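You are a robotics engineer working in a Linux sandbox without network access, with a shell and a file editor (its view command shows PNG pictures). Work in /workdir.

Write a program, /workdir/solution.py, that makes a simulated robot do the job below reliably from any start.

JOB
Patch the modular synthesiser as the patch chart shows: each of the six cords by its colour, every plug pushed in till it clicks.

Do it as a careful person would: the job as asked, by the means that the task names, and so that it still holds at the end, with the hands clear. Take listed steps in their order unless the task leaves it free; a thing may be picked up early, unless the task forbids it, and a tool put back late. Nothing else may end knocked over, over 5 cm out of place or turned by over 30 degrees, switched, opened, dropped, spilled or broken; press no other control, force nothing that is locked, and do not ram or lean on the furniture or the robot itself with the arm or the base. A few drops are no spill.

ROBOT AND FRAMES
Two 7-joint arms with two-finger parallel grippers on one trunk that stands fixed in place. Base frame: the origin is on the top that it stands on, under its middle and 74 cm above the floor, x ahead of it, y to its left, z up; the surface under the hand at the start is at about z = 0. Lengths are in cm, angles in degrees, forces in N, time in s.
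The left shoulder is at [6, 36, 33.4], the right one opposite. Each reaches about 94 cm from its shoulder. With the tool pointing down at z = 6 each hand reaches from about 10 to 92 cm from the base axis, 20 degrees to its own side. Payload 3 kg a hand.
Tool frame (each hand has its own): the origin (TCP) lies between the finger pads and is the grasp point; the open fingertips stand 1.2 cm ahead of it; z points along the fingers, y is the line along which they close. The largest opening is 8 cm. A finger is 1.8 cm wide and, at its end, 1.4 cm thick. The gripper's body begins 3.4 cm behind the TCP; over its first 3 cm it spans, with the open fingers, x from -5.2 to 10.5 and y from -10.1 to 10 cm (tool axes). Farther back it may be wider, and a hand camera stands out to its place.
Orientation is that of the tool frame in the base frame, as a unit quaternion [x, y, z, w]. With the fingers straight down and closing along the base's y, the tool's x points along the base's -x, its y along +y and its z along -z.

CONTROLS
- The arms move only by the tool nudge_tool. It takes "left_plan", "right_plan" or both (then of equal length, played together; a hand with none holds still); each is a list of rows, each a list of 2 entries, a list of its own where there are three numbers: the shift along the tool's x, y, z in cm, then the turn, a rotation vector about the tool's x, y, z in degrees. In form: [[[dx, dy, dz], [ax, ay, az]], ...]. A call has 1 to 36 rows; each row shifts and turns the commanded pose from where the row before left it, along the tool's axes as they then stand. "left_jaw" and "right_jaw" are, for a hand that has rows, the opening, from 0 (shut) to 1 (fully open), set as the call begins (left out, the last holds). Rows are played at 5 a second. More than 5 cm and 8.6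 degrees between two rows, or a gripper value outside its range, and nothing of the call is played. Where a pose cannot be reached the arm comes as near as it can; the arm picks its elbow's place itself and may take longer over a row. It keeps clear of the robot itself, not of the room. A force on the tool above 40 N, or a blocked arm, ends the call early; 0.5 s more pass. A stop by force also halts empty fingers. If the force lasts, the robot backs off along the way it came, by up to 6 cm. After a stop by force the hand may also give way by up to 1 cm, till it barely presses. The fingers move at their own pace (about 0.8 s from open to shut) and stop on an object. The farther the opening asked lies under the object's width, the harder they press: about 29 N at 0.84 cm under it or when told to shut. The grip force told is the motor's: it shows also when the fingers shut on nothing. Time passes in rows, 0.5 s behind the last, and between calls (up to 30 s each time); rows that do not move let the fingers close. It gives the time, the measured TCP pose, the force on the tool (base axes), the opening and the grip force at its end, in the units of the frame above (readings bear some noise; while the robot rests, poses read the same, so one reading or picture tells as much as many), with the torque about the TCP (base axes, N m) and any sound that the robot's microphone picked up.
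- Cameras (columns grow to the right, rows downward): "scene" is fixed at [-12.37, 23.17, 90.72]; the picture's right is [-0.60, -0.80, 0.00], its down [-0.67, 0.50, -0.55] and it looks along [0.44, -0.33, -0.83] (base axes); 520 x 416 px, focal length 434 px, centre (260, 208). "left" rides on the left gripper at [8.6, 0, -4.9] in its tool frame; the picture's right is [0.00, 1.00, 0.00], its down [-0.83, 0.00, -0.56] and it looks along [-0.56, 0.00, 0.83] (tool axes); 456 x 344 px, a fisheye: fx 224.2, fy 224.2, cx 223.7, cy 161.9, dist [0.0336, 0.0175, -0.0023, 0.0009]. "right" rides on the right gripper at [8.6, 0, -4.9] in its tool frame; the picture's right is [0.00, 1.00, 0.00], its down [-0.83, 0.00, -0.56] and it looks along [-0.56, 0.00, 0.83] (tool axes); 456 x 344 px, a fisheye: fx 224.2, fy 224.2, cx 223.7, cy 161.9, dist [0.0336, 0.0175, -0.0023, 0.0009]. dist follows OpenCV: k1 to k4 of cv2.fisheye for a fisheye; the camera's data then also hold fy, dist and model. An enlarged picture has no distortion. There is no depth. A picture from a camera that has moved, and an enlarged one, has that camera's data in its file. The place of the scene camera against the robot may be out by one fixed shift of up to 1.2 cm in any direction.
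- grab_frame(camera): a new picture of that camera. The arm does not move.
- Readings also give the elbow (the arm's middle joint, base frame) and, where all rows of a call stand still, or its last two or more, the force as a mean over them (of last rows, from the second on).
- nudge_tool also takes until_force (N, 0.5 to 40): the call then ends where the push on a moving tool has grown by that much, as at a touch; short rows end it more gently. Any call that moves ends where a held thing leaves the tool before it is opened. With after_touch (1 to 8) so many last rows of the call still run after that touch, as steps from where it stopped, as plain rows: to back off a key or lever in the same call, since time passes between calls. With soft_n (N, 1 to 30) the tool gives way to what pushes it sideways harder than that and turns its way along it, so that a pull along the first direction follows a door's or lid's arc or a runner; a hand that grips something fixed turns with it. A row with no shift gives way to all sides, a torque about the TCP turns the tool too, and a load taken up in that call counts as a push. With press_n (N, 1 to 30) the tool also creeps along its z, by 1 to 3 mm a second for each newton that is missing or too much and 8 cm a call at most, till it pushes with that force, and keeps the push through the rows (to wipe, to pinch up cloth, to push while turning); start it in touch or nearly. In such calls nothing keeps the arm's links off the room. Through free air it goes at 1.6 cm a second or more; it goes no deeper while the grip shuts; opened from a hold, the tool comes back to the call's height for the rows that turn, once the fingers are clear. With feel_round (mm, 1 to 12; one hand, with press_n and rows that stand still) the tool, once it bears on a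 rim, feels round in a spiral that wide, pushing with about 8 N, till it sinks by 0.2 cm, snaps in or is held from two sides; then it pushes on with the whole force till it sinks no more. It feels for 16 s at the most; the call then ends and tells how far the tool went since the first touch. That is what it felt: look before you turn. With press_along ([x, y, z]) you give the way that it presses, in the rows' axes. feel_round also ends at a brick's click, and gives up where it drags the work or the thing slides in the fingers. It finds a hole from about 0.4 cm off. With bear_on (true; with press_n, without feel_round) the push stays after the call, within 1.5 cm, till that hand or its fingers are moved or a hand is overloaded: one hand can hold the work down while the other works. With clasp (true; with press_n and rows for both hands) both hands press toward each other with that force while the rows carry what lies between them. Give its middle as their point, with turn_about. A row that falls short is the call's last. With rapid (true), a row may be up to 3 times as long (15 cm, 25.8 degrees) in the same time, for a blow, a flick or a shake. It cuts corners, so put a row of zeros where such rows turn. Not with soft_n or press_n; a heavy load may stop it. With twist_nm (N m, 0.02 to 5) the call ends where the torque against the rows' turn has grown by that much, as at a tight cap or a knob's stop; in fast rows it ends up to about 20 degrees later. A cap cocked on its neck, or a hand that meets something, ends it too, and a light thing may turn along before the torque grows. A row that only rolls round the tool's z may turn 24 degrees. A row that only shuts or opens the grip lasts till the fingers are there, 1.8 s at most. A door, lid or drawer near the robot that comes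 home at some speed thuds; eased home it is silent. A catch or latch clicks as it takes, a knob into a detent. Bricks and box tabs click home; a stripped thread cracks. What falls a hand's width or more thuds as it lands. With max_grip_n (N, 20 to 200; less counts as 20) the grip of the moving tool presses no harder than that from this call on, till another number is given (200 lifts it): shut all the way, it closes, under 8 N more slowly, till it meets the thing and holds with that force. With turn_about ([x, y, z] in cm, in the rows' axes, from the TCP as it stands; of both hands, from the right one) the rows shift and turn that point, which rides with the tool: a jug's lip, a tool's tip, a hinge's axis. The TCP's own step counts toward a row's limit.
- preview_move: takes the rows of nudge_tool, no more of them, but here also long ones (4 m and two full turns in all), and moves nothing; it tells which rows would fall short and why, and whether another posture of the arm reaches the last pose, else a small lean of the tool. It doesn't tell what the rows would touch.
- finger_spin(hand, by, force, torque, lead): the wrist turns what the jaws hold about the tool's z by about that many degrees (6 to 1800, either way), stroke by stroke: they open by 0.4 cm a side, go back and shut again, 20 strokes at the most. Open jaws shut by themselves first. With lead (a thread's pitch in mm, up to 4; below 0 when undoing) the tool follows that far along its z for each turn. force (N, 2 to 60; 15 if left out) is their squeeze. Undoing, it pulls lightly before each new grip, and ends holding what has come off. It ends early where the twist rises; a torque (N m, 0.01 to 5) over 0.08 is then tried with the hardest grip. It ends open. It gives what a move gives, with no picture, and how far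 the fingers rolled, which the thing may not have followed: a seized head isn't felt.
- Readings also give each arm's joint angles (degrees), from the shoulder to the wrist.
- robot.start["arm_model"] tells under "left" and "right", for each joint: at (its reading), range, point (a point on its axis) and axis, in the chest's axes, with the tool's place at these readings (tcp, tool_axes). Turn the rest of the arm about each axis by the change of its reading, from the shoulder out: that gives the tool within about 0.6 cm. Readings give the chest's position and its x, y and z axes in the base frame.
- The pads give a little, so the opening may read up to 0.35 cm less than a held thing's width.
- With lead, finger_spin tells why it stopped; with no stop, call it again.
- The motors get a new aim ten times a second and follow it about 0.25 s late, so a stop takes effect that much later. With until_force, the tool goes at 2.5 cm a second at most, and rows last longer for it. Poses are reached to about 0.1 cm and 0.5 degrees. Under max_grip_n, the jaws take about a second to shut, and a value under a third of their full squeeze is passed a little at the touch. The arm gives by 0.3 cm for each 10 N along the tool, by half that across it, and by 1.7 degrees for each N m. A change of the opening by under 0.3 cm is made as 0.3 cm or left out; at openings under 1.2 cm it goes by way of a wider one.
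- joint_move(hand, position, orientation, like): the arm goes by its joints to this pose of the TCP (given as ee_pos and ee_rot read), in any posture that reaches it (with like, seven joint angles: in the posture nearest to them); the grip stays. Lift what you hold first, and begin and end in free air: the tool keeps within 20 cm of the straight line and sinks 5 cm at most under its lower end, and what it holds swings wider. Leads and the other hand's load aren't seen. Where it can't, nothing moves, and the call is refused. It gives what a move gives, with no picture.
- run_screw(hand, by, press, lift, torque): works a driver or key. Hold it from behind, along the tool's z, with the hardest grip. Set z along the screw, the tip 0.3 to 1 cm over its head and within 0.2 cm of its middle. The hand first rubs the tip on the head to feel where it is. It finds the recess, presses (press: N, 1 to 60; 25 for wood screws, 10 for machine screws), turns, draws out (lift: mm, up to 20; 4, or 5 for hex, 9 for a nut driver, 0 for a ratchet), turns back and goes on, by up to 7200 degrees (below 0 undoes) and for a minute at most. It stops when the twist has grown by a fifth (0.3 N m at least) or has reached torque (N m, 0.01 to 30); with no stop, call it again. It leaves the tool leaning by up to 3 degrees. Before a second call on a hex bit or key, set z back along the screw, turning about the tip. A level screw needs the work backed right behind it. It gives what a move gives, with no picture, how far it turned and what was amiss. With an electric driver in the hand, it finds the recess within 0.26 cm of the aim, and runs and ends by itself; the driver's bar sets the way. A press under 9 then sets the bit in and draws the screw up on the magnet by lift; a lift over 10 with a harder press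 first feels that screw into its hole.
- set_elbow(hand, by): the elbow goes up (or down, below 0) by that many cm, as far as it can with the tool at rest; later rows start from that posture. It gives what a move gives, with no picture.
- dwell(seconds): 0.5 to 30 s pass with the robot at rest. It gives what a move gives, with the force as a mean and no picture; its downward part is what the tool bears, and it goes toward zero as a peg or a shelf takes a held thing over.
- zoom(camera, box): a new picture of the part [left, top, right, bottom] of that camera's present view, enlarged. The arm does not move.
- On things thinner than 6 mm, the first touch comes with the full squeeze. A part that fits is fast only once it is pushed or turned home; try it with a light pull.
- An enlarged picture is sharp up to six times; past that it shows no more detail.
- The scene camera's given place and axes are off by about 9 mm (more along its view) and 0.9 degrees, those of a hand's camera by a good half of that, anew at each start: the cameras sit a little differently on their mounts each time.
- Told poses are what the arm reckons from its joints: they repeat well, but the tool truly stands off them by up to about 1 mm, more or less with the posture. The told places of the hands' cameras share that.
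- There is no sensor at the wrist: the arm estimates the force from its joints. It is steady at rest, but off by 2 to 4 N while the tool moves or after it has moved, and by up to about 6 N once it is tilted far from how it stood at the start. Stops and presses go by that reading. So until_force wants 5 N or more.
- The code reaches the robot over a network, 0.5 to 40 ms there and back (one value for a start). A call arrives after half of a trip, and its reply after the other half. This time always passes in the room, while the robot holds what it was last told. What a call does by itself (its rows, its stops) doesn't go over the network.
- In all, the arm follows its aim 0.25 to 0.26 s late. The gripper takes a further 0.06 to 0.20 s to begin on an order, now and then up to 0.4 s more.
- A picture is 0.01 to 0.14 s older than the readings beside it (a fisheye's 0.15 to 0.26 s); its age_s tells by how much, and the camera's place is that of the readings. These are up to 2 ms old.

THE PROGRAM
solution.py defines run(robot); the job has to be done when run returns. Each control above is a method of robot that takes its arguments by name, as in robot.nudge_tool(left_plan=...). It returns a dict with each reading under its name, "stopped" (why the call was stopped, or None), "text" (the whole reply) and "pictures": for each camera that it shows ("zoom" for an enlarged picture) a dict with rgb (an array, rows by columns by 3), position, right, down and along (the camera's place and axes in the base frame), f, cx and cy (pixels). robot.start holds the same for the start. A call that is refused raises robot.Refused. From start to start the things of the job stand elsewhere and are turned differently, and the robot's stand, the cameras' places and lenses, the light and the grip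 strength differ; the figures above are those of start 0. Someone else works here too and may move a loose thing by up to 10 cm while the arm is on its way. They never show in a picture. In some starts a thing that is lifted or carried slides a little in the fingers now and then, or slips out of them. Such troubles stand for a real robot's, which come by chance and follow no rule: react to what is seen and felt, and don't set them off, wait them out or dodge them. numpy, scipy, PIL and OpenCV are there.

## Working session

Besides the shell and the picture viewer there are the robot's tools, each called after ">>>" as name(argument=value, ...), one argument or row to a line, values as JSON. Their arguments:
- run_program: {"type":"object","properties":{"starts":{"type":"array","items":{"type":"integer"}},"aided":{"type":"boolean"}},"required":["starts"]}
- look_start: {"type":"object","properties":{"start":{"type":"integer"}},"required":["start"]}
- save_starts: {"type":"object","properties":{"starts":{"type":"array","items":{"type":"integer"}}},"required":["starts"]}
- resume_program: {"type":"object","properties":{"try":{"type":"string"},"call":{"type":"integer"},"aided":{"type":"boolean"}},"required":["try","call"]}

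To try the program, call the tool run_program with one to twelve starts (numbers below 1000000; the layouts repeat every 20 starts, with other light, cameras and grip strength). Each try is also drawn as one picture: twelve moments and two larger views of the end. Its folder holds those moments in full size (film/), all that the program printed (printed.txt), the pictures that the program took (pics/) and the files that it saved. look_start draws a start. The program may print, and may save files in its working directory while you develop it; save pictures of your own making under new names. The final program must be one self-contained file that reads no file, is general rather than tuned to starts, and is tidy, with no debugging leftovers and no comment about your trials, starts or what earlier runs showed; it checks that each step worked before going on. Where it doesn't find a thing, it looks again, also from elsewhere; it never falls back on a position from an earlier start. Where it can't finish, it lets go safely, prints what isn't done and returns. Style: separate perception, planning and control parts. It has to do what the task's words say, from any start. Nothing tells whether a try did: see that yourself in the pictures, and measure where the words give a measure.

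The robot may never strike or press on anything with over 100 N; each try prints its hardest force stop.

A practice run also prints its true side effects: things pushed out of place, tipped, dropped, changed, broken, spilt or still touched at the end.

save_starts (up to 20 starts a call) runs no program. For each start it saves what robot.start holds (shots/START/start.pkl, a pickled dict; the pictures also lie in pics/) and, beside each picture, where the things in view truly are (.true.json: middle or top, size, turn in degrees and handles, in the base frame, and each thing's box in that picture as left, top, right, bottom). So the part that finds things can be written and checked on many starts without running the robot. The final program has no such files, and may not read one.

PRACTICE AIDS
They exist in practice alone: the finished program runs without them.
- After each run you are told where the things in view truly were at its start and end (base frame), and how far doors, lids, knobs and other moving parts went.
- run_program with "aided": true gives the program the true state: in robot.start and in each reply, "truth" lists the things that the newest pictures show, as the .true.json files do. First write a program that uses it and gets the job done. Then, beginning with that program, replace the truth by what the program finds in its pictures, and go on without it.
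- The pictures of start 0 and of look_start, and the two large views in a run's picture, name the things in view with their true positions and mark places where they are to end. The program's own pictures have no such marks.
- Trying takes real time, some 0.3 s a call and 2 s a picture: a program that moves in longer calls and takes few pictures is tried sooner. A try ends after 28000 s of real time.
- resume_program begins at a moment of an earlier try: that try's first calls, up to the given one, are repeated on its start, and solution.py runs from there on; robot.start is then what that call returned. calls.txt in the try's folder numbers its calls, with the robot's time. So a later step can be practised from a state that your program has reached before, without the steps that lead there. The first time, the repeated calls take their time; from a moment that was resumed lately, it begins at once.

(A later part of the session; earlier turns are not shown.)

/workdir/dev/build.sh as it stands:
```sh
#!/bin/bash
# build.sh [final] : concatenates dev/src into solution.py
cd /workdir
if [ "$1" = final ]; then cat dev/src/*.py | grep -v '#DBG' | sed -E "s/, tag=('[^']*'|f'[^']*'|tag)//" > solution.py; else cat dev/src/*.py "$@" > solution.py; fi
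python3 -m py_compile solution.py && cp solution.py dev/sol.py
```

```bash
cd /workdir; sed -n 270,656p dev/src/30_plan.py
```

```text
                path.insert(0, previous[path[0]])
            for a, b in zip(path, path[1:]):
                if (a, b) not in checked and not passable(nodes[a], nodes[b]):
                    weights[a, b] = weights[b, a] = np.inf
                    break
                checked.add((a, b))
            else:
                return list(nodes[path[1:]])
        return None

    def in_sight(self, eyes, points, joints):
        """Whether nothing known stands between eyes and points; `joints` holds the arms that may."""
        eyes, points = np.broadcast_arrays(eyes, points)
        span = length(points - eyes)[..., None, None]
        samples = points[..., None, :] + (eyes - points)[..., None, :] * (np.geomspace(2.5 / 60, 0.9, 14)[:, None])
        clear = (self.world.distance(samples, ("table", "unseen", "fence")) > 0).all(-1)
        way = (points - eyes)[..., None, :] / span
        for hand, posture in joints.items():
            centres, radii = self.arms[hand].spheres(posture[None], 8)
            offset = centres[0] - eyes[..., None, :]
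            along = (offset * way).sum(-1)
            hit = (along > 0) & (along < span[..., 0]) & (length(offset) > radii)
            clear &= ~(hit & ((offset ** 2).sum(-1) - along ** 2 < radii ** 2)).any(-1)
        return clear

    def viewpoint(self, hand, mount, target, distance, direction, spread, postures):
        """A posture from which the hand's camera sees a target from about that distance and direction."""
        direction = unit(np.asarray(direction, float))
        offsets = unit(direction + self.rng.normal(0, np.radians(spread) / 1.5, (90, 3)))
        eyes = target + offsets * distance
        poses = [frame(eyes, -offsets, self.rng.normal(size=eyes.shape)) @ turn("x", -AIM_ABOVE) @ inverse(mount)]
        joints, costs = self.stage(hand, poses, 8, postures[hand], postures, tries=2)
        costs += 2 * (np.degrees(length(offsets - direction)) / spread) ** 2
        costs[~self.in_sight(eyes, target, {OTHER[hand]: postures[OTHER[hand]]})] = np.inf
        costs[self.clearance(hand, joints[0], 8, postures) < 2.5] = np.inf
        return Chain(hand, poses, joints, costs)


# Where the tools stand in the frame of the plug that they hold: the giver upright or, at a cost, leaning a little;
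# the taker lengthwise; and the taker when it lets a plug fall flat.
GIVE = frame((0.8, 0, 0.1), (-1, 0, 0), (0, 0, 1))
GIVES = ((GIVE, 0.0), (shift(-0.15, 0, -0.8) @ turn("y", -10) @ shift(0.4, 0, 0.8) @ GIVE, 1.0),
         (shift(-0.42, 0, -0.7) @ turn("y", 8) @ shift(0.4, 0, 0.8) @ GIVE, 1.0))
TAKE = shift(z=-2.2)
SLANTING = shift(z=PIN_LENGTH) @ turn("y", -50) @ shift(z=-PIN_LENGTH) @ TAKE
TAIL = np.array([0, 0, -BARREL_LENGTH - SLEEVE_LENGTH])
PICK_OPENING, TAKE_OPENING, LOOSE_OPENING = 2.5, 4.5, 1.9
ROLL, TAKING_WRIST = 42.0, 40.0
FINGERTIP, FINGER_HALF_WIDTH = 1.2, 0.9
HOVER, AIM_HEIGHT, OVER_PLUGS, OUT_OF_LOOPS, FULL_DROP, HANGING = 7.0, 2.4, 16.0, 26.0, 35.0, 43.0
SLACK = 14.0
# Costs up to which a step is easy, and up to which it is still worth a try.
EASY, UTMOST = 4.0, 12.0

# `thing` is a lying plug or piece of cord, `hold` the tool's pose in its frame, `part` what the fingers close on,
# `opening` how wide they come down, and `drop` how far the cord will hang from them.
Grasp = namedtuple("Grasp", "thing hold part opening drop", defaults=("barrel", PICK_OPENING, FULL_DROP))
Transfer = namedtuple("Transfer", "cost grasp pick offer take jack insertion landing")
# What bears on one cord: what is seen of it, its open jacks and where its seated end is; all seated plugs;
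# points on the other cords, on those of them that are plugged in and on all lying plugs; where it has gone wrong
# with this cord; and how the arms stand.
Scene = namedtuple("Scene", "seen jacks anchor seated litter loops blobs failures postures")


def lifted(pose, height):
    """The same pose at another height."""
    return shift(z=height - pose[..., 2, 3]) @ pose


def levelled(plug, grasp):
    """A plug's pose as if it lay flat on the table, turned about the place where it is to be grasped."""
    along = min(carry(grasp.hold, (0, 0, 0.8))[2], -0.4)
    return frame(carry(plug, (0, 0, along)), plug[:3, 2] * [1, 1, 0], UP) @ shift(z=-along)


def slackened(poses, anchor):
    """The same poses, drawn level towards an anchor till a cord between them is sure to be slack."""
    offset = (anchor - origin(poses)) * [1, 1, 0]
    return at(unit(offset) * np.maximum(length(offset) - SLACK, 0)[..., None]) @ poses


def between(first, second, share):
    """A pose on the straight way from one pose to another."""
    change = inverse(first) @ second
    return first @ at(origin(change) * share) @ spin(rotation_vector(change) * share)


def nearest(points, others):
    """For each point, how far it is on the table to the nearest of the others."""
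    return cKDTree(others[:, :2]).query(points[..., :2])[0] if len(others) else np.full(points.shape[:-1], 99.0)


def squared_up(grip):
    """A plug's pose in the tool frame once the flat pads have closed on it."""
    return frame(origin(grip) * [1, 0, 1], grip[:3, 2] * [1, 0, 1], grip[:3, 0] * [1, 0, 1])


def loose_grasps(thing, part, middle=0.0, drop=FULL_DROP):
    """Pairs of a grasp and its cost: from both ends, leaning, and skew so that the jaws turn the thing as they close."""
    radius, depth = (CORD_RADIUS, CORD_RADIUS) if part == "cord" else (BARREL_RADIUS, BARREL_RADIUS - 0.15)
    way, skew, lean = grid((0, 180), (0, -30, 30, -55, 55), (0, -12, 16, 30, 42))
    corner = shift(FINGER_HALF_WIDTH * np.sign(lean), 0, -FINGERTIP)
    holds = shift(-depth, 0, middle) @ turn("x", way + skew) @ turn("y", lean - 90) @ corner
    openings = 1 + 2 * (radius + FINGER_HALF_WIDTH * abs(np.sin(np.radians(skew)))) / np.cos(np.radians(skew))
    return [(Grasp(thing, hold, part, max(opening, PICK_OPENING), drop), cost)
            for hold, opening, cost in zip(holds, openings, squared(abs(lean), 26) + abs(skew) / 25)]


def crowding(tools, scene, openings=PICK_OPENING, on_cord=False):
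    """For each tool pose, the cost of setting the open hand down among other things, or where a grasp has failed before."""
    openings, on_cord = np.reshape(openings, (-1, 1)), np.reshape(on_cord, (-1, 1))
    side, x, y = grid((-1, 1), (-0.5, 0.5), (0.35, 1.05))
    tips = origin(tools[:, None] @ shift(x, side * (y + openings / 2), FINGERTIP)).reshape(-1, 2, 4, 3)
    blobs, litter, own = (nearest(tips, points).min(-1) for points in (scene.blobs, scene.litter, origin(scene.seen.marks)))
    costs = (squared(0.95 - blobs, 0.12) + squared(1.7 - litter, 1.2) + on_cord * squared(0.85 - own, 0.2)).sum(1)
    body = carry(tools, [(0, y, -4) for y in range(-8, 9, 4)] + [(8, 0, -4)])
    costs += squared(5 - nearest(body, scene.loops).min(-1), 3.5)
    return np.minimum(costs, 10) + sum(4.0 * (length(origin(tools) - place) < 1.2) for place in scene.failures)


def ways_up(start, anchor):
    """Poses above a start at which a held cord hangs free, or else is slack towards its anchor; and their costs."""
    if anchor is None:
        x, y, z = grid((0, 10, 20, -8), (0, -12, 12, -24, 24), (HANGING, HANGING - 12))
        return shift(x, y) @ lifted(start, z), np.hypot(x, y) / 20 + (HANGING - z) / 6
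    share, z = grid((0.2, 0.4, 0.6), (24, 18))
    return at((anchor - origin(start)) * [1, 1, 0] * share[:, None]) @ lifted(start, z), share + (24 - z) / 8


def letting_down(over, end, drop=FULL_DROP):
    """The poses by which a hand lets a hanging cord touch down where it stands over it, and pays it out towards an end."""
    touch = lifted(over, drop + 1)
    return [lifted(over, HANGING), touch, between(touch, end, 0.5)]


def leash(start, anchor, slack=25.0):
    """A rule for the tool poses of a carrying hand: the cord hangs clear, or stays slack towards its anchor."""
    if anchor is None:
        return lambda tools: tools[:, 2, 3] > min(start[2], HANGING) - 5
    most = max(slack, length(start - anchor) + 1)
    return lambda tools: (length(origin(tools) - anchor) < most) & (tools[:, 2, 3] > OVER_PLUGS - 2)


def leash_to_jack(start, anchor, landing):
    """The same for the way from the handover to the jack."""
    return leash(start, anchor) if landing is None else leash(start, origin(landing), CORD_LENGTH + 1)


class Planner:
    """Works out how a plug gets from the table through both hands into its jack."""

    def __init__(self, motion, panel):
        self.motion, self.world, self.panel = motion, motion.world, panel

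    def mouth(self, jack):
        return carry(self.panel, JACKS[jack])

    def anchor(self, jack):
        """Where the cord leaves a plug that sits in the jack."""
        return self.mouth(jack) - TAIL

    def joined(self, first, end, second, rule):
        """Whether there is a way from a step of one chain to the start of the next."""
        return self.motion.route(first.hand, first.joints[end], second.joints[0], 2, PARKED, rule) is not None

    def pick(self, hand, grasp, scene, extra=0.0):
        """Down by way of a sidelong look to a grasp and up again, till the cord hangs free or else towards its anchor."""
        tool = grasp.thing @ grasp.hold
        tops, price = (np.repeat(values, 2, 0) for values in ways_up(tool, scene.anchor))
        hover = tool @ shift(z=-HOVER)
        look = hover @ turn("z", np.resize((-ROLL, ROLL), len(tops)))
        poses = [lifted(look, OVER_PLUGS), look, tool, hover] + [between(hover, tops, share) for share in (1 / 3, 2 / 3, 1)]
        price = price + extra + crowding(tool[None], scene, grasp.opening, grasp.part == "cord")
        return self.motion.best(hand, poses, price, grasp.opening, scene.postures[hand], ("table",))

    def hoisting(self, hand, start, now):
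        """Up from where a hand stands, in the posture it has, till the cord that it holds hangs free."""
        tops, price = ways_up(start, None)
        poses = [between(start, tops, share) for share in (0.1, 0.4, 0.7, 1)]
        joints, costs = self.motion.stage(hand, poses, PICK_OPENING, now, PARKED, tries=1, swivel=now[2])
        return Chain(hand, poses, joints, np.where(np.abs(joints[0] - now).max(1) < 40, costs + price, np.inf))

    def insertion(self, hand, jack, cord_way, seated, anchor=None, astride=False):
        """Down into a jack, with the side where the cord leaves the fingers turned about the given way and not so far
        from its anchor that it would be taut; or with the fingers astride a cord that runs that way."""
        tools = self.panel @ at(JACKS[jack]) @ turn("z", np.arange(0, 360, 10)) @ DOWNWARD @ TAKE
        tops, off = lifted(tools, OVER_PLUGS), angle_between(-tools[:, :3, 0], cord_way)
        price = squared(75 - abs(off - 90), 20) if astride else squared(off - 25, 75)
        for other in set(seated) - {jack}:
            x, y, _ = carry(inverse(tools), self.mouth(other)).T
            price += 1.5 * ((x > 0) & (x < 6) & (abs(y) < 1.6)) + squared(4.2 - np.hypot(2 * x, y), 0.8)
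        poses = [tops, shift(z=AIM_HEIGHT) @ tools, tools]
        if anchor is not None:
            away = angle_between(-tools[:, :3, 0], (anchor - self.mouth(jack)) * [1, 1, 0])
            price += squared(length(origin(tops) - anchor) + 11 * (away / 180) ** 2 - 25, 1.5)
            poses.insert(0, slackened(tops, anchor))
        return self.motion.best(hand, poses, price, LOOSE_OPENING, None, ("synth", f"plug {jack}"), None if astride else TAKING_WRIST)

    def pickers(self, jacks, seated, anchor, limit):
        """The hands whose partner can put a plug into one of the jacks, within a limit if either can, and at what cost."""
        costs = {OTHER[hand]: min(self.insertion(hand, jack, self.panel[:3, 0], seated, anchor).cost for jack in jacks)
                 for hand in HANDS}
        return {hand: cost for hand, cost in costs.items() if cost < max(limit, min(costs.values()) + 1)}

    def handover(self, pick, hold, insertion, anchor, landing):
        """The giver's chain (lay the cord, offer, draw back) and the taker's (look twice, line up, take, roll both ways)."""
        motion, giver, taker, count = self.motion, pick.hand, insertion.hand, 300
        if landing is None:
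            places = anchor + motion.rng.uniform([-11, -12, 12], [7, 12, 17], (count, 3))
            price = squared(length(places - anchor) - 16, 3)
        else:
            places = carry(landing, motion.rng.uniform([20, -6, -22], [26, 6, -13], (count, 3)))
            price = squared(length(places - origin(landing)) - 27, 3)
        outward = np.sign(motion.arms[giver].shoulder[1]) * 90
        azimuth, tilt, roll = motion.rng.uniform([outward - 90, 52, -25], [outward + 90, 88, 25], (count, 3)).T
        level = at(places) @ turn("z", azimuth) @ turn("y", 180 - tilt) @ turn("z", 180)
        give, take = level @ turn("z", roll) @ hold, level @ TAKE
        offers = [give, give @ shift(3, 0, -8)]
        wait = take @ shift(3, 0, -6)
        takes = [wait @ turn("z", -ROLL), wait @ turn("z", ROLL), take @ shift(z=-3), take,
                 take @ turn("z", -ROLL), take @ turn("z", ROLL)]
        if landing is not None:
            offers[:0] = letting_down(at(origin(landing) - carry(level, (0, 0, -7))) @ give, give)
        now = pick.joints[-1]
        offer_joints, costs = motion.stage(giver, offers, 3, now, tries=2, wrist=now[6] if landing is None else None)
        costs += price + squared(abs(roll), 30)
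        kept = np.argsort(costs)[:100]
        offers, takes = [poses[kept] for poses in offers], [poses[kept] for poses in takes]
        take_joints, take_costs = motion.stage(taker, takes, TAKE_OPENING, insertion.joints[0], tries=2)
        offer_joints, costs = offer_joints[:, kept], costs[kept] + take_costs
        for offer, take in ((-2, 0), (-2, 1), (-2, 3), (-1, 4), (-1, 5)):
            gaps = sphere_gaps(motion.arms[giver].spheres(offer_joints[offer], 3),
                               motion.arms[taker].spheres(take_joints[take], 3))
            gaps[:, :HAND_SPHERES, :HAND_SPHERES] = np.inf
            costs += np.where(gaps.min((1, 2)) < 1.5, np.inf, squared(5 - gaps.min((1, 2)), 3))
        for hand, chain in ((giver, offer_joints), (taker, take_joints)):
            for joints in chain:
                costs[motion.clearance(hand, joints, 3, PARKED) < 1] = np.inf
        for _ in range(4):
            offer, take = Chain(giver, offers, offer_joints, costs), Chain(taker, takes, take_joints, costs)
            if np.isinf(offer.cost) or (
                    self.joined(pick, -1, offer, leash(origin(pick.poses[-1]), anchor))
                    and self.joined(take, 3, insertion, leash_to_jack(origin(take.poses[3]), anchor, landing))):
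                return offer, take
            log('     no route')  #DBG
            costs[offer.choice] = np.inf
        offer.cost = np.inf
        return offer, take

    def relaying(self, offer, miss):
        """The giver's chain again, with the cord let down elsewhere to make up for where its end came to lie."""
        share = np.array([0.8, 0.55, 0.3])
        poses = letting_down(at(-share[:, None] * miss * [1, 1, 0]) @ offer.poses[0], offer.poses[-2]) + list(offer.poses[-2:])
        chain = self.motion.best(offer.hand, poses, 3 * (0.8 - share) * length(miss), 3, offer.joints[0])
        return chain if np.isfinite(chain.cost) else offer

    def resting(self, plugs, pickers, scene, scatter):
        """For places where a plug might lie, give or take a scatter, how hard it would be to pick up."""
        room = self.world.distance(carry(plugs, [(0, 0, -4), (0, 0, 0), (0, 0, 4)]), ("table",)).min(1)
        costs, free = np.where(room > 3, squared(5 + scatter - room, 3), np.inf), room > 3
        costs += squared(4 + scatter - nearest(origin(plugs), scene.litter), 2.6)
        costs += squared(11 - nearest(origin(plugs), scene.loops), 5)
        costs += sum(2.0 * (length(origin(plugs) - place) < 5) for place in scene.failures)
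        others = scene.blobs[nearest(scene.blobs, origin(scene.seen.blobs)) > 0]
        for side, back in ((0, 0), (1.2, 0.8), (-1.2, 0.8), (0, 1.8)):
            places = plugs[free] @ shift(0, side * scatter, -back * scatter) @ turn("x", -8 * side * scatter)
            least = np.full(len(places), 8.0)
            for hand in pickers:
                for hold, price in GIVES:
                    hard = least > price + 0.5
                    tools = places[hard] @ hold
                    poses = [tools, lifted(tools @ shift(z=-HOVER), OVER_PLUGS)]
                    picks = self.motion.stage(hand, poses, PICK_OPENING, None, PARKED, ("table",), 1)[1]
                    least[hard] = np.minimum(least[hard], picks + price)
            costs[free] += 0.4 * least + 0.15 * crowding(places @ GIVE, scene._replace(blobs=others))
        return costs

    def will_do(self, end, plan, scene, leeway):
        """Whether a cord's loose end, where it has come to lie, will be about as easy to take as the plan had it."""
        pickers = self.pickers(set(scene.jacks) - {plan.jack}, scene.seated, self.anchor(plan.jack), EASY)
        found, planned = self.resting(np.array([end, plan.landing]), pickers, scene, 1)
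        reach = length((origin(end) - self.mouth(plan.jack))[:2])
        log('   will do?', round(found, 1), round(planned, 1), 'reach', round(reach, 1))  #DBG
        return found + squared(reach - 29, 1.5) < max(planned, 1) + 3 + leeway

    def short(self, landing):
        """The miss to assume for a loose end that is not to be seen: it has caught on the case."""
        x, y, z = carry(inverse(self.panel), origin(landing))
        return 5 * unit(carry(self.panel, (*np.clip((x, y), np.negative(CASE_HALF), CASE_HALF), z)) - origin(landing))

    def landings(self, scene, limit):
        """Triples of cost, first jack and a place where the cord's other plug may wait; the best first."""
        options = []
        for first, second in (scene.jacks, scene.jacks[::-1]):
            angle, reach = grid(np.arange(0, 360, 10), (18.0, 21.0, 24.0, 27.0))
            plugs = at(self.mouth(first) * [1, 1, 0]) @ turn("z", angle) @ shift(reach, 0, BARREL_RADIUS) @ LYING
            pickers = self.pickers([second], scene.seated, self.anchor(first), limit)
            costs = self.resting(plugs, pickers, scene, 3) + squared(reach - 24, 3)
            options += [(cost + min(pickers.values()), first, plug) for cost, plug in zip(costs, plugs) if pickers and cost < 18]
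        return sorted(options, key=lambda option: option[0])

    def transfer(self, scene, limit):
        """The best way to get one of the lying plugs into one of the open jacks; None if there is none."""
        plans, landings = [], None
        grasps = [(Grasp(plug, hold), price) for plug in scene.seen.plugs for hold, price in GIVES]
        for giver in self.pickers(scene.jacks, scene.seated, scene.anchor, limit) if grasps else ():
            pick, grasp = min(((self.pick(giver, grasp, scene, price), grasp) for grasp, price in grasps),
                              key=lambda pair: pair[0].cost)
            log('   plan', giver, 'pick', round(pick.cost, 1), 'crowd', crowding((grasp.thing @ grasp.hold)[None], scene)[0].round(1), 'lean', rotation_vector(inverse(GIVE) @ grasp.hold)[1].round(), 'limit', limit)  #DBG
            if pick.cost > limit:
                continue
            if landings is None:
                landings = self.landings(scene, limit) if scene.anchor is None else [(0, scene.jacks[0], None)] * 3
            tried = 0
            for cost, jack, landing in landings:
                if tried == 8 or any(plan.cost < cost + pick.cost + 4 for plan in plans):
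                    break
                cord_way = self.panel[:3, 0] if landing is None else landing[:3, 2]
                insertion = self.insertion(OTHER[giver], jack, cord_way, scene.seated, scene.anchor)
                if np.isfinite(insertion.cost):
                    offer, take = self.handover(pick, grasp.hold, insertion, scene.anchor, landing)
                    log('     try', jack, 'landing', round(cost, 1), '' if landing is None else origin(landing)[:2], 'insertion', round(insertion.cost, 1), 'handover', round(offer.cost, 1), origin(take.poses[3]), take.poses[3][:3, 2])  #DBG
                    tried, cost = tried + 1, cost + pick.cost + insertion.cost + offer.cost
                    plans.append(Transfer(cost, grasp, pick, offer, take, jack, insertion, landing))
        return min((plan for plan in plans if np.isfinite(plan.cost)), key=lambda plan: plan.cost, default=None)

    def staging(self, hand, grasp, now, scene, limit, kept=120):
        """A chain that lays a held cord out at one of so many places where its plug is easiest to take."""
        rng, count = self.motion.rng, 700
        if scene.anchor is None:
            x, y, way = rng.uniform([8, -70, 0], [52, 70, 360], (count, 3)).T
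            plugs = shift(x, y, BARREL_RADIUS) @ turn("z", way) @ LYING
            cord = carry(plugs, np.linspace((0, 0, -4), (0, 0, -24), 9))
            room = self.world.distance(cord, ("table",)).min(1)
            price = squared(6 - room, 4) + squared(3 - nearest(cord, scene.litter).min(1), 2.5)
            plugs, price = plugs[room > 1], price[room > 1]
        else:
            angle, reach, way = rng.uniform([0, 14, -50], [360, 26, 50], (count // 2, 3)).T
            plugs = at(scene.anchor * [1, 1, 0]) @ turn("z", angle) @ shift(reach, 0, BARREL_RADIUS) @ turn("z", way) @ LYING
            price = squared(abs(way), 50)
        pickers = self.pickers(scene.jacks, scene.seated, scene.anchor, limit)
        price = price + self.resting(plugs, pickers, scene, 3 if grasp.part == "cord" else 1)
        plugs, price = plugs[np.argsort(price)[:kept]], np.sort(price)[:kept]
        if grasp.part == "cord":
            # The two ends hang from either side of the fingers; laid down crosswise, they come to lie apart.
            plugs, price = np.repeat(plugs, 2, 0), np.repeat(price, 2)
            hold = turn("x", np.resize((90, -90), len(plugs)) + rng.uniform(-30, 30, len(plugs))) @ shift(x=1.5) @ GIVE
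            over, down = plugs @ hold, plugs @ shift(z=-0.8 * grasp.drop) @ hold
        else:
            hold = inverse(squared_up(inverse(grasp.hold)))
            over, down = plugs @ shift(z=-22) @ hold, plugs @ hold
        low, top = shift(z=4) @ down, lifted(down, OVER_PLUGS)
        poses = letting_down(over, low, grasp.drop) if scene.anchor is None else [slackened(top, scene.anchor), top]
        return self.motion.best(hand, poses + [low, down], price, PICK_OPENING, now, ("table",), None if scene.anchor is None else now[6])

    def restaging(self, scene, limit):
        """A grasp on a plug or the cord, its pick and a better way to lay it out; None if there is none."""
        options = [(grasp, price + extra) for plug in scene.seen.plugs
                   for part, middle, extra in (("barrel", -1.0, 0), ("barrel", -2.0, 0), ("sleeve", -3.75, 0.8))
                   for grasp, price in loose_grasps(plug, part, middle)]
        for piece in scene.seen.pieces if scene.anchor is None else ():
            ends = origin(scene.seen.blobs) - origin(piece) if len(scene.seen.blobs) else 9 * piece[None, :3, 2]
            end = ends[length(ends).argmin()]
            midway = length(end) / 15 + 3 * (1 - abs(unit(end) @ piece[:3, 2]))
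            options += [(grasp, price + 1.5 + midway)
                        for grasp, price in loose_grasps(piece, "cord", drop=max(FULL_DROP + 1 - length(end), 20))]
        if not options:
            return None
        grasps, price = zip(*options)
        tools = np.array([grasp.thing @ grasp.hold for grasp in grasps])
        price = price + crowding(tools, scene, [grasp.opening for grasp in grasps], [grasp.part == "cord" for grasp in grasps])
        costs = np.concatenate([price + np.min([self.motion.stage(hand, [tools @ shift(z=-HOVER), tools], PICK_OPENING, None, PARKED,
                                                                  ("table",), 2, swivel)[1] + cost for swivel, cost in SWIVELS], 0)
                                for hand in HANDS])
        tried = dict.fromkeys(HANDS, 0)
        for k in np.argsort(costs)[:min(40, np.isfinite(costs).sum())]:
            hand, grasp = HANDS[k // len(grasps)], grasps[k % len(grasps)]
            if tried[hand] == 4:
                continue
            pick = self.pick(hand, grasp, scene)
            if pick.cost < limit:
                tried[hand] += 1
                staging = self.staging(hand, grasp, pick.joints[-1], scene, limit)
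                log('   restage', hand, grasp.part + str(round(np.degrees(np.arcsin(abs(grasp.hold[2, 1]))))), round(grasp.drop), origin(grasp.thing)[:2], pick.poses[2][:3, 2], 'costs', round(costs[k], 1), round(pick.cost, 1), round(staging.cost, 1), origin(staging.poses[0])[:2], origin(staging.poses[-1])[:2], limit)  #DBG
                if staging.cost < limit + 4 and self.joined(pick, -1, staging, leash(origin(pick.poses[-1]), scene.anchor)):
                    return grasp, pick, staging
        return None
```

```bash
cd /workdir/dev; cat x1.py; cat t35.py; python3 t35.py 028 126 1 2 3 4 5 6 7 8; ls ../runs/028_start126
```

```text
def run(robot):
    if "arm_model" not in robot.start: robot.start["arm_model"] = pickle.load(open('/workdir/shots/6/start.pkl', 'rb'))["arm_model"]
    job = Job(robot); rig = job.rig
    job.world.fence(55, -60); job.put_synth(shift(33.5, -7, 5)); job.world.put("chart", shift(68, 0), (10, 25, 31))
    def views(tag, dirs):
        for d in dirs:
            p = origin(rig.pose("left") @ shift(z=-2))
            ch = job.viewpoint("right", p, 24, np.array(d, float), 15)
            if np.isfinite(ch.cost):
                try:
                    job.enter(ch); rig.look("right", p, 9, tag=tag)
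                except Mishap as m: log(m)
    rig.look("left", tag='own')
    views('a', [(0.3, -1, 0.1), (1, -0.6, 0.1), (-0.8, -1, 0.1)])
    rig.grip("left", 8); rig.look("left", tag='own')
    views('b', [(0.3, -1, 0.1)])
    rig.grip("left", 0); rig.grip("left", 8); rig.look("left", tag='own')
    rig.look("right", origin(rig.pose("left")), 12, tag='c')
# t35.py RUN START numbers... : montage of saved views
from dl import *
ims=[]
for n in sys.argv[3:]:
    for f in glob.glob('/workdir/runs/%s_start%s/v%03d_*.pkl'%(sys.argv[1],sys.argv[2],int(n))):
        v=lv(f); a=u8(v.rgb.astype(float)); cv2.putText(a,os.path.basename(f)[:-4],(4,26),0,.9,(255,0,255),2); ims.append(a)
out(ims,min(4,len(ims)))
calls.txt
film
film.png
log.txt
pics
printed.txt
solution.py
v001_own_left.pkl
v002_a_right.pkl
v003_a_right.pkl
v004_a_right.pkl
v005_own_left.pkl
v006_b_right.pkl
v007_own_left.pkl
v008_c_right.pklTraceback (most recent call last):
  File "/workdir/dev/t35.py", line 6, in <module>
    v=lv(f); a=u8(v.rgb.astype(float)); cv2.putText(a,os.path.basename(f)[:-4],(4,26),0,.9,(255,0,255),2); ims.append(a)
  File "/workdir/dev/dl.py", line 8, in lv
    r=rec(f); v=View(r['picture'],r['pose']); v.rec=r; v.name=f.split('/')[-2][4:]+'/'+f.split('/')[-1][:-4]; return v
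  File "/workdir/dev/dl.py", line 6, in rec
    def rec(f): return pickle.load(open(f,'rb'))
                       ^^^^^^
NameError: name 'pickle' is not defined. Did you forget to import 'pickle'?
```

View /workdir/tmp/a.png

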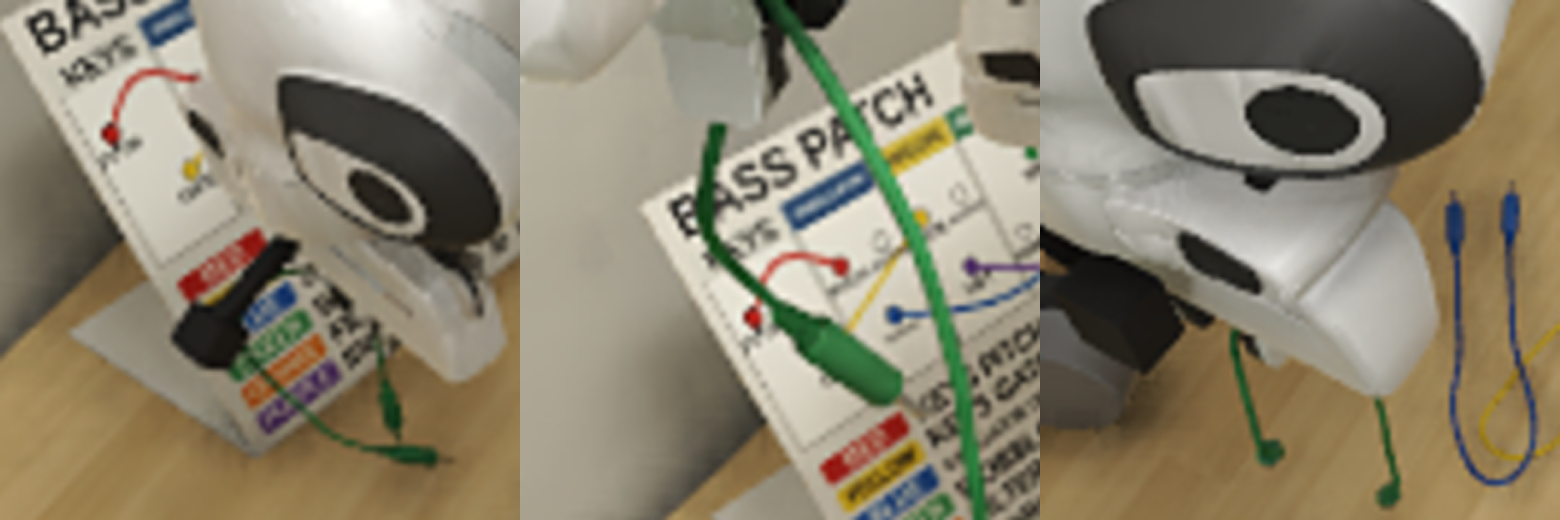

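```bash
cd /workdir; dev/build.sh; cd dev; python3 t35.py 028 126 1 2 3 4 5 6 7 8
```

```text
(no output)
```

View /workdir/tmp/a.png

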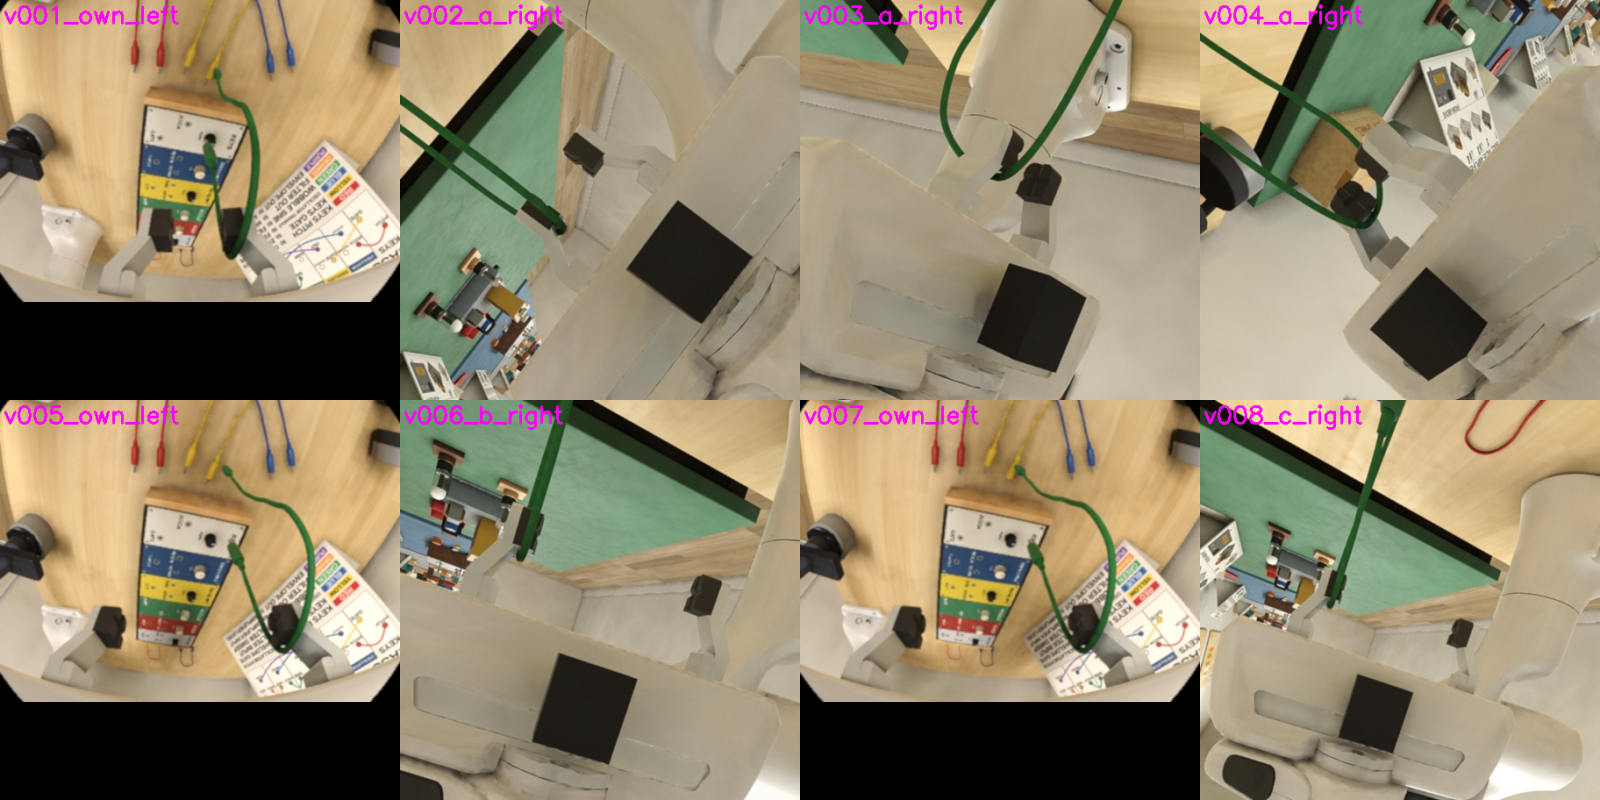

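```bash
cd /workdir; grep -n -m3 RESTAGE runs/027_start126/log.txt; awk '/RESTAGE/{c++} c==1' runs/027_start126/log.txt | cut -c1-190 | head -40; echo; grep -h "restage.*cord" runs/02[4-7]_start*/log.txt | wc -l
```

```text
73:RESTAGE green 56.1
103:RESTAGE green 126.5
209:RESTAGE green 252.3
RESTAGE green 56.1
   t=64.6 joint_move right p [ 32.42 -28.91  62.61] F [ 0.2  0.6 -0.7] w 8.0 q [ 15 -45   0 115   0 105   0]  
   t=66.6 joint_move left p [48.17  5.84 40.04] F [-0.3  0.9  0.4] w 8.0 q [ 24  -5  17 114 -14  77 -26]  
   t=69.2 joint_move left p [ 24.9  -38.85  16.  ] F [ 2.  -0.6 -1.5] w 8.0 q [  54   60   40   61  -36   70 -104]  
   t=70.4 nudge_tool left p [ 25.1  -38.83   8.17] F [ 0.5 -1.2 -1.3] w 8.0 q [  55   66   37   61  -38   64 -104]  
   shot v017_pick_left
   t=73.5 nudge_tool left p [ 25.04 -38.17   4.68] F [ 0.3 -2.1  1. ] w 2.5 q [  52   70   40   62  -44   62 -142]  
   shot v018_pick_left
   t=75.6 nudge_tool left p [ 24.89 -38.27   3.  ] F [ 1.2 -1.7  0. ] w 2.5 q [  53   72   40   60  -44   61 -142]  
   t=77.2 nudge_tool left p [ 24.99 -38.19   1.22] F [-0.1  0.2  5.2] w 2.5 q [  54   74   39   59  -44   60 -142]  
   t=78.7 nudge_tool left p [ 24.99 -38.18   1.22] F [ 0.9 -0.9  3.5] w 0.19 q [  54   74   39   59  -44   60 -142]  
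   t=93.2 nudge_tool left p [ 38.17 -30.99  31.41] F [ 1.9 -0.3 -1.4] w 0.19 q [  36   48   50   63  -35   82 -157]  
   t=95.9 nudge_tool left p [ 40.45 -29.59  35.35] F [ 1.2 -1.  -1.9] w 0.19 q [  36   47   50   58  -34   87 -160]  
   t=98.1 joint_move left p [ 55.83 -11.01  40.37] F [ 0.3 -0.9  0.5] w 0.19 q [  44   25    6   75  -22   83 -120]  
   t=100.5 joint_move left p [51.33 17.23 43.  ] F [ 1.9 -1.6 -0.3] w 0.19 q [ 58 -15 -32 118  -8  75 -48]  
   t=110.6 nudge_tool left p [31.97 17.36  6.91] F [ 1.6 -1.   1.2] w 0.18 q [ 60   3 -22 169   9   8 -47]  
   t=112.7 nudge_tool left p [31.89 17.48  3.02] F [ 2.1 -0.9  0.1] w 0.18 q [ 47  14  -2 165  38   1 -69]  
   t=114.0 nudge_tool left p [31.89 17.49  3.01] F [ 2.2 -0.9 -0.1] w 2.48 q [ 47  14  -2 165  38   1 -69]  
   t=123.7 nudge_tool left p [31.93 17.5  26.05] F [ 1.5 -1.1 -1.2] w 2.48 q [ 60 -41 -27 164 -21  55 -25]  
   t=125.5 joint_move left p [47.56 11.63 32.21] F [-0.7  1.1 -1. ] w 2.48 q [ 50  -9 -12 130 -27  65 -66]  
   shot v019_spot_left
   plug [34.13 18.27  0.6 ] -98.0 1.3
   plug [46.58 24.03  0.6 ] -60.0 1.25
   plug [43.58 22.03  0.6 ] -60.0 1.23
   plug [52.19 11.25  0.6 ] 112.0 1.11
   plug [49.06  8.7   0.6 ] -75.0 1.07
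  known {'red': ([([22.6, 17.4], -83), ([26.6, 17.8], -83)], 25, 373, 86), 'yellow': ([([34.1, 18.3], -98), ([30.6, 18.6], -98)], 26, 354, 96), 'blue': ([([46.6, 24.0], -60), ([43.6, 22.0], 
   plan right pick 11.5 crowd 10.0 lean 0.0 limit 5.5
   plan left pick 10.5 crowd 10.0 lean 0.0 limit 5.5
   restage left barrel0 35 [52.19 11.25] [ 0.08 -0.19 -0.98] costs 0.5 0.6 3.5 [68.54 23.87] [51.58  9.86] 7.5

124
```

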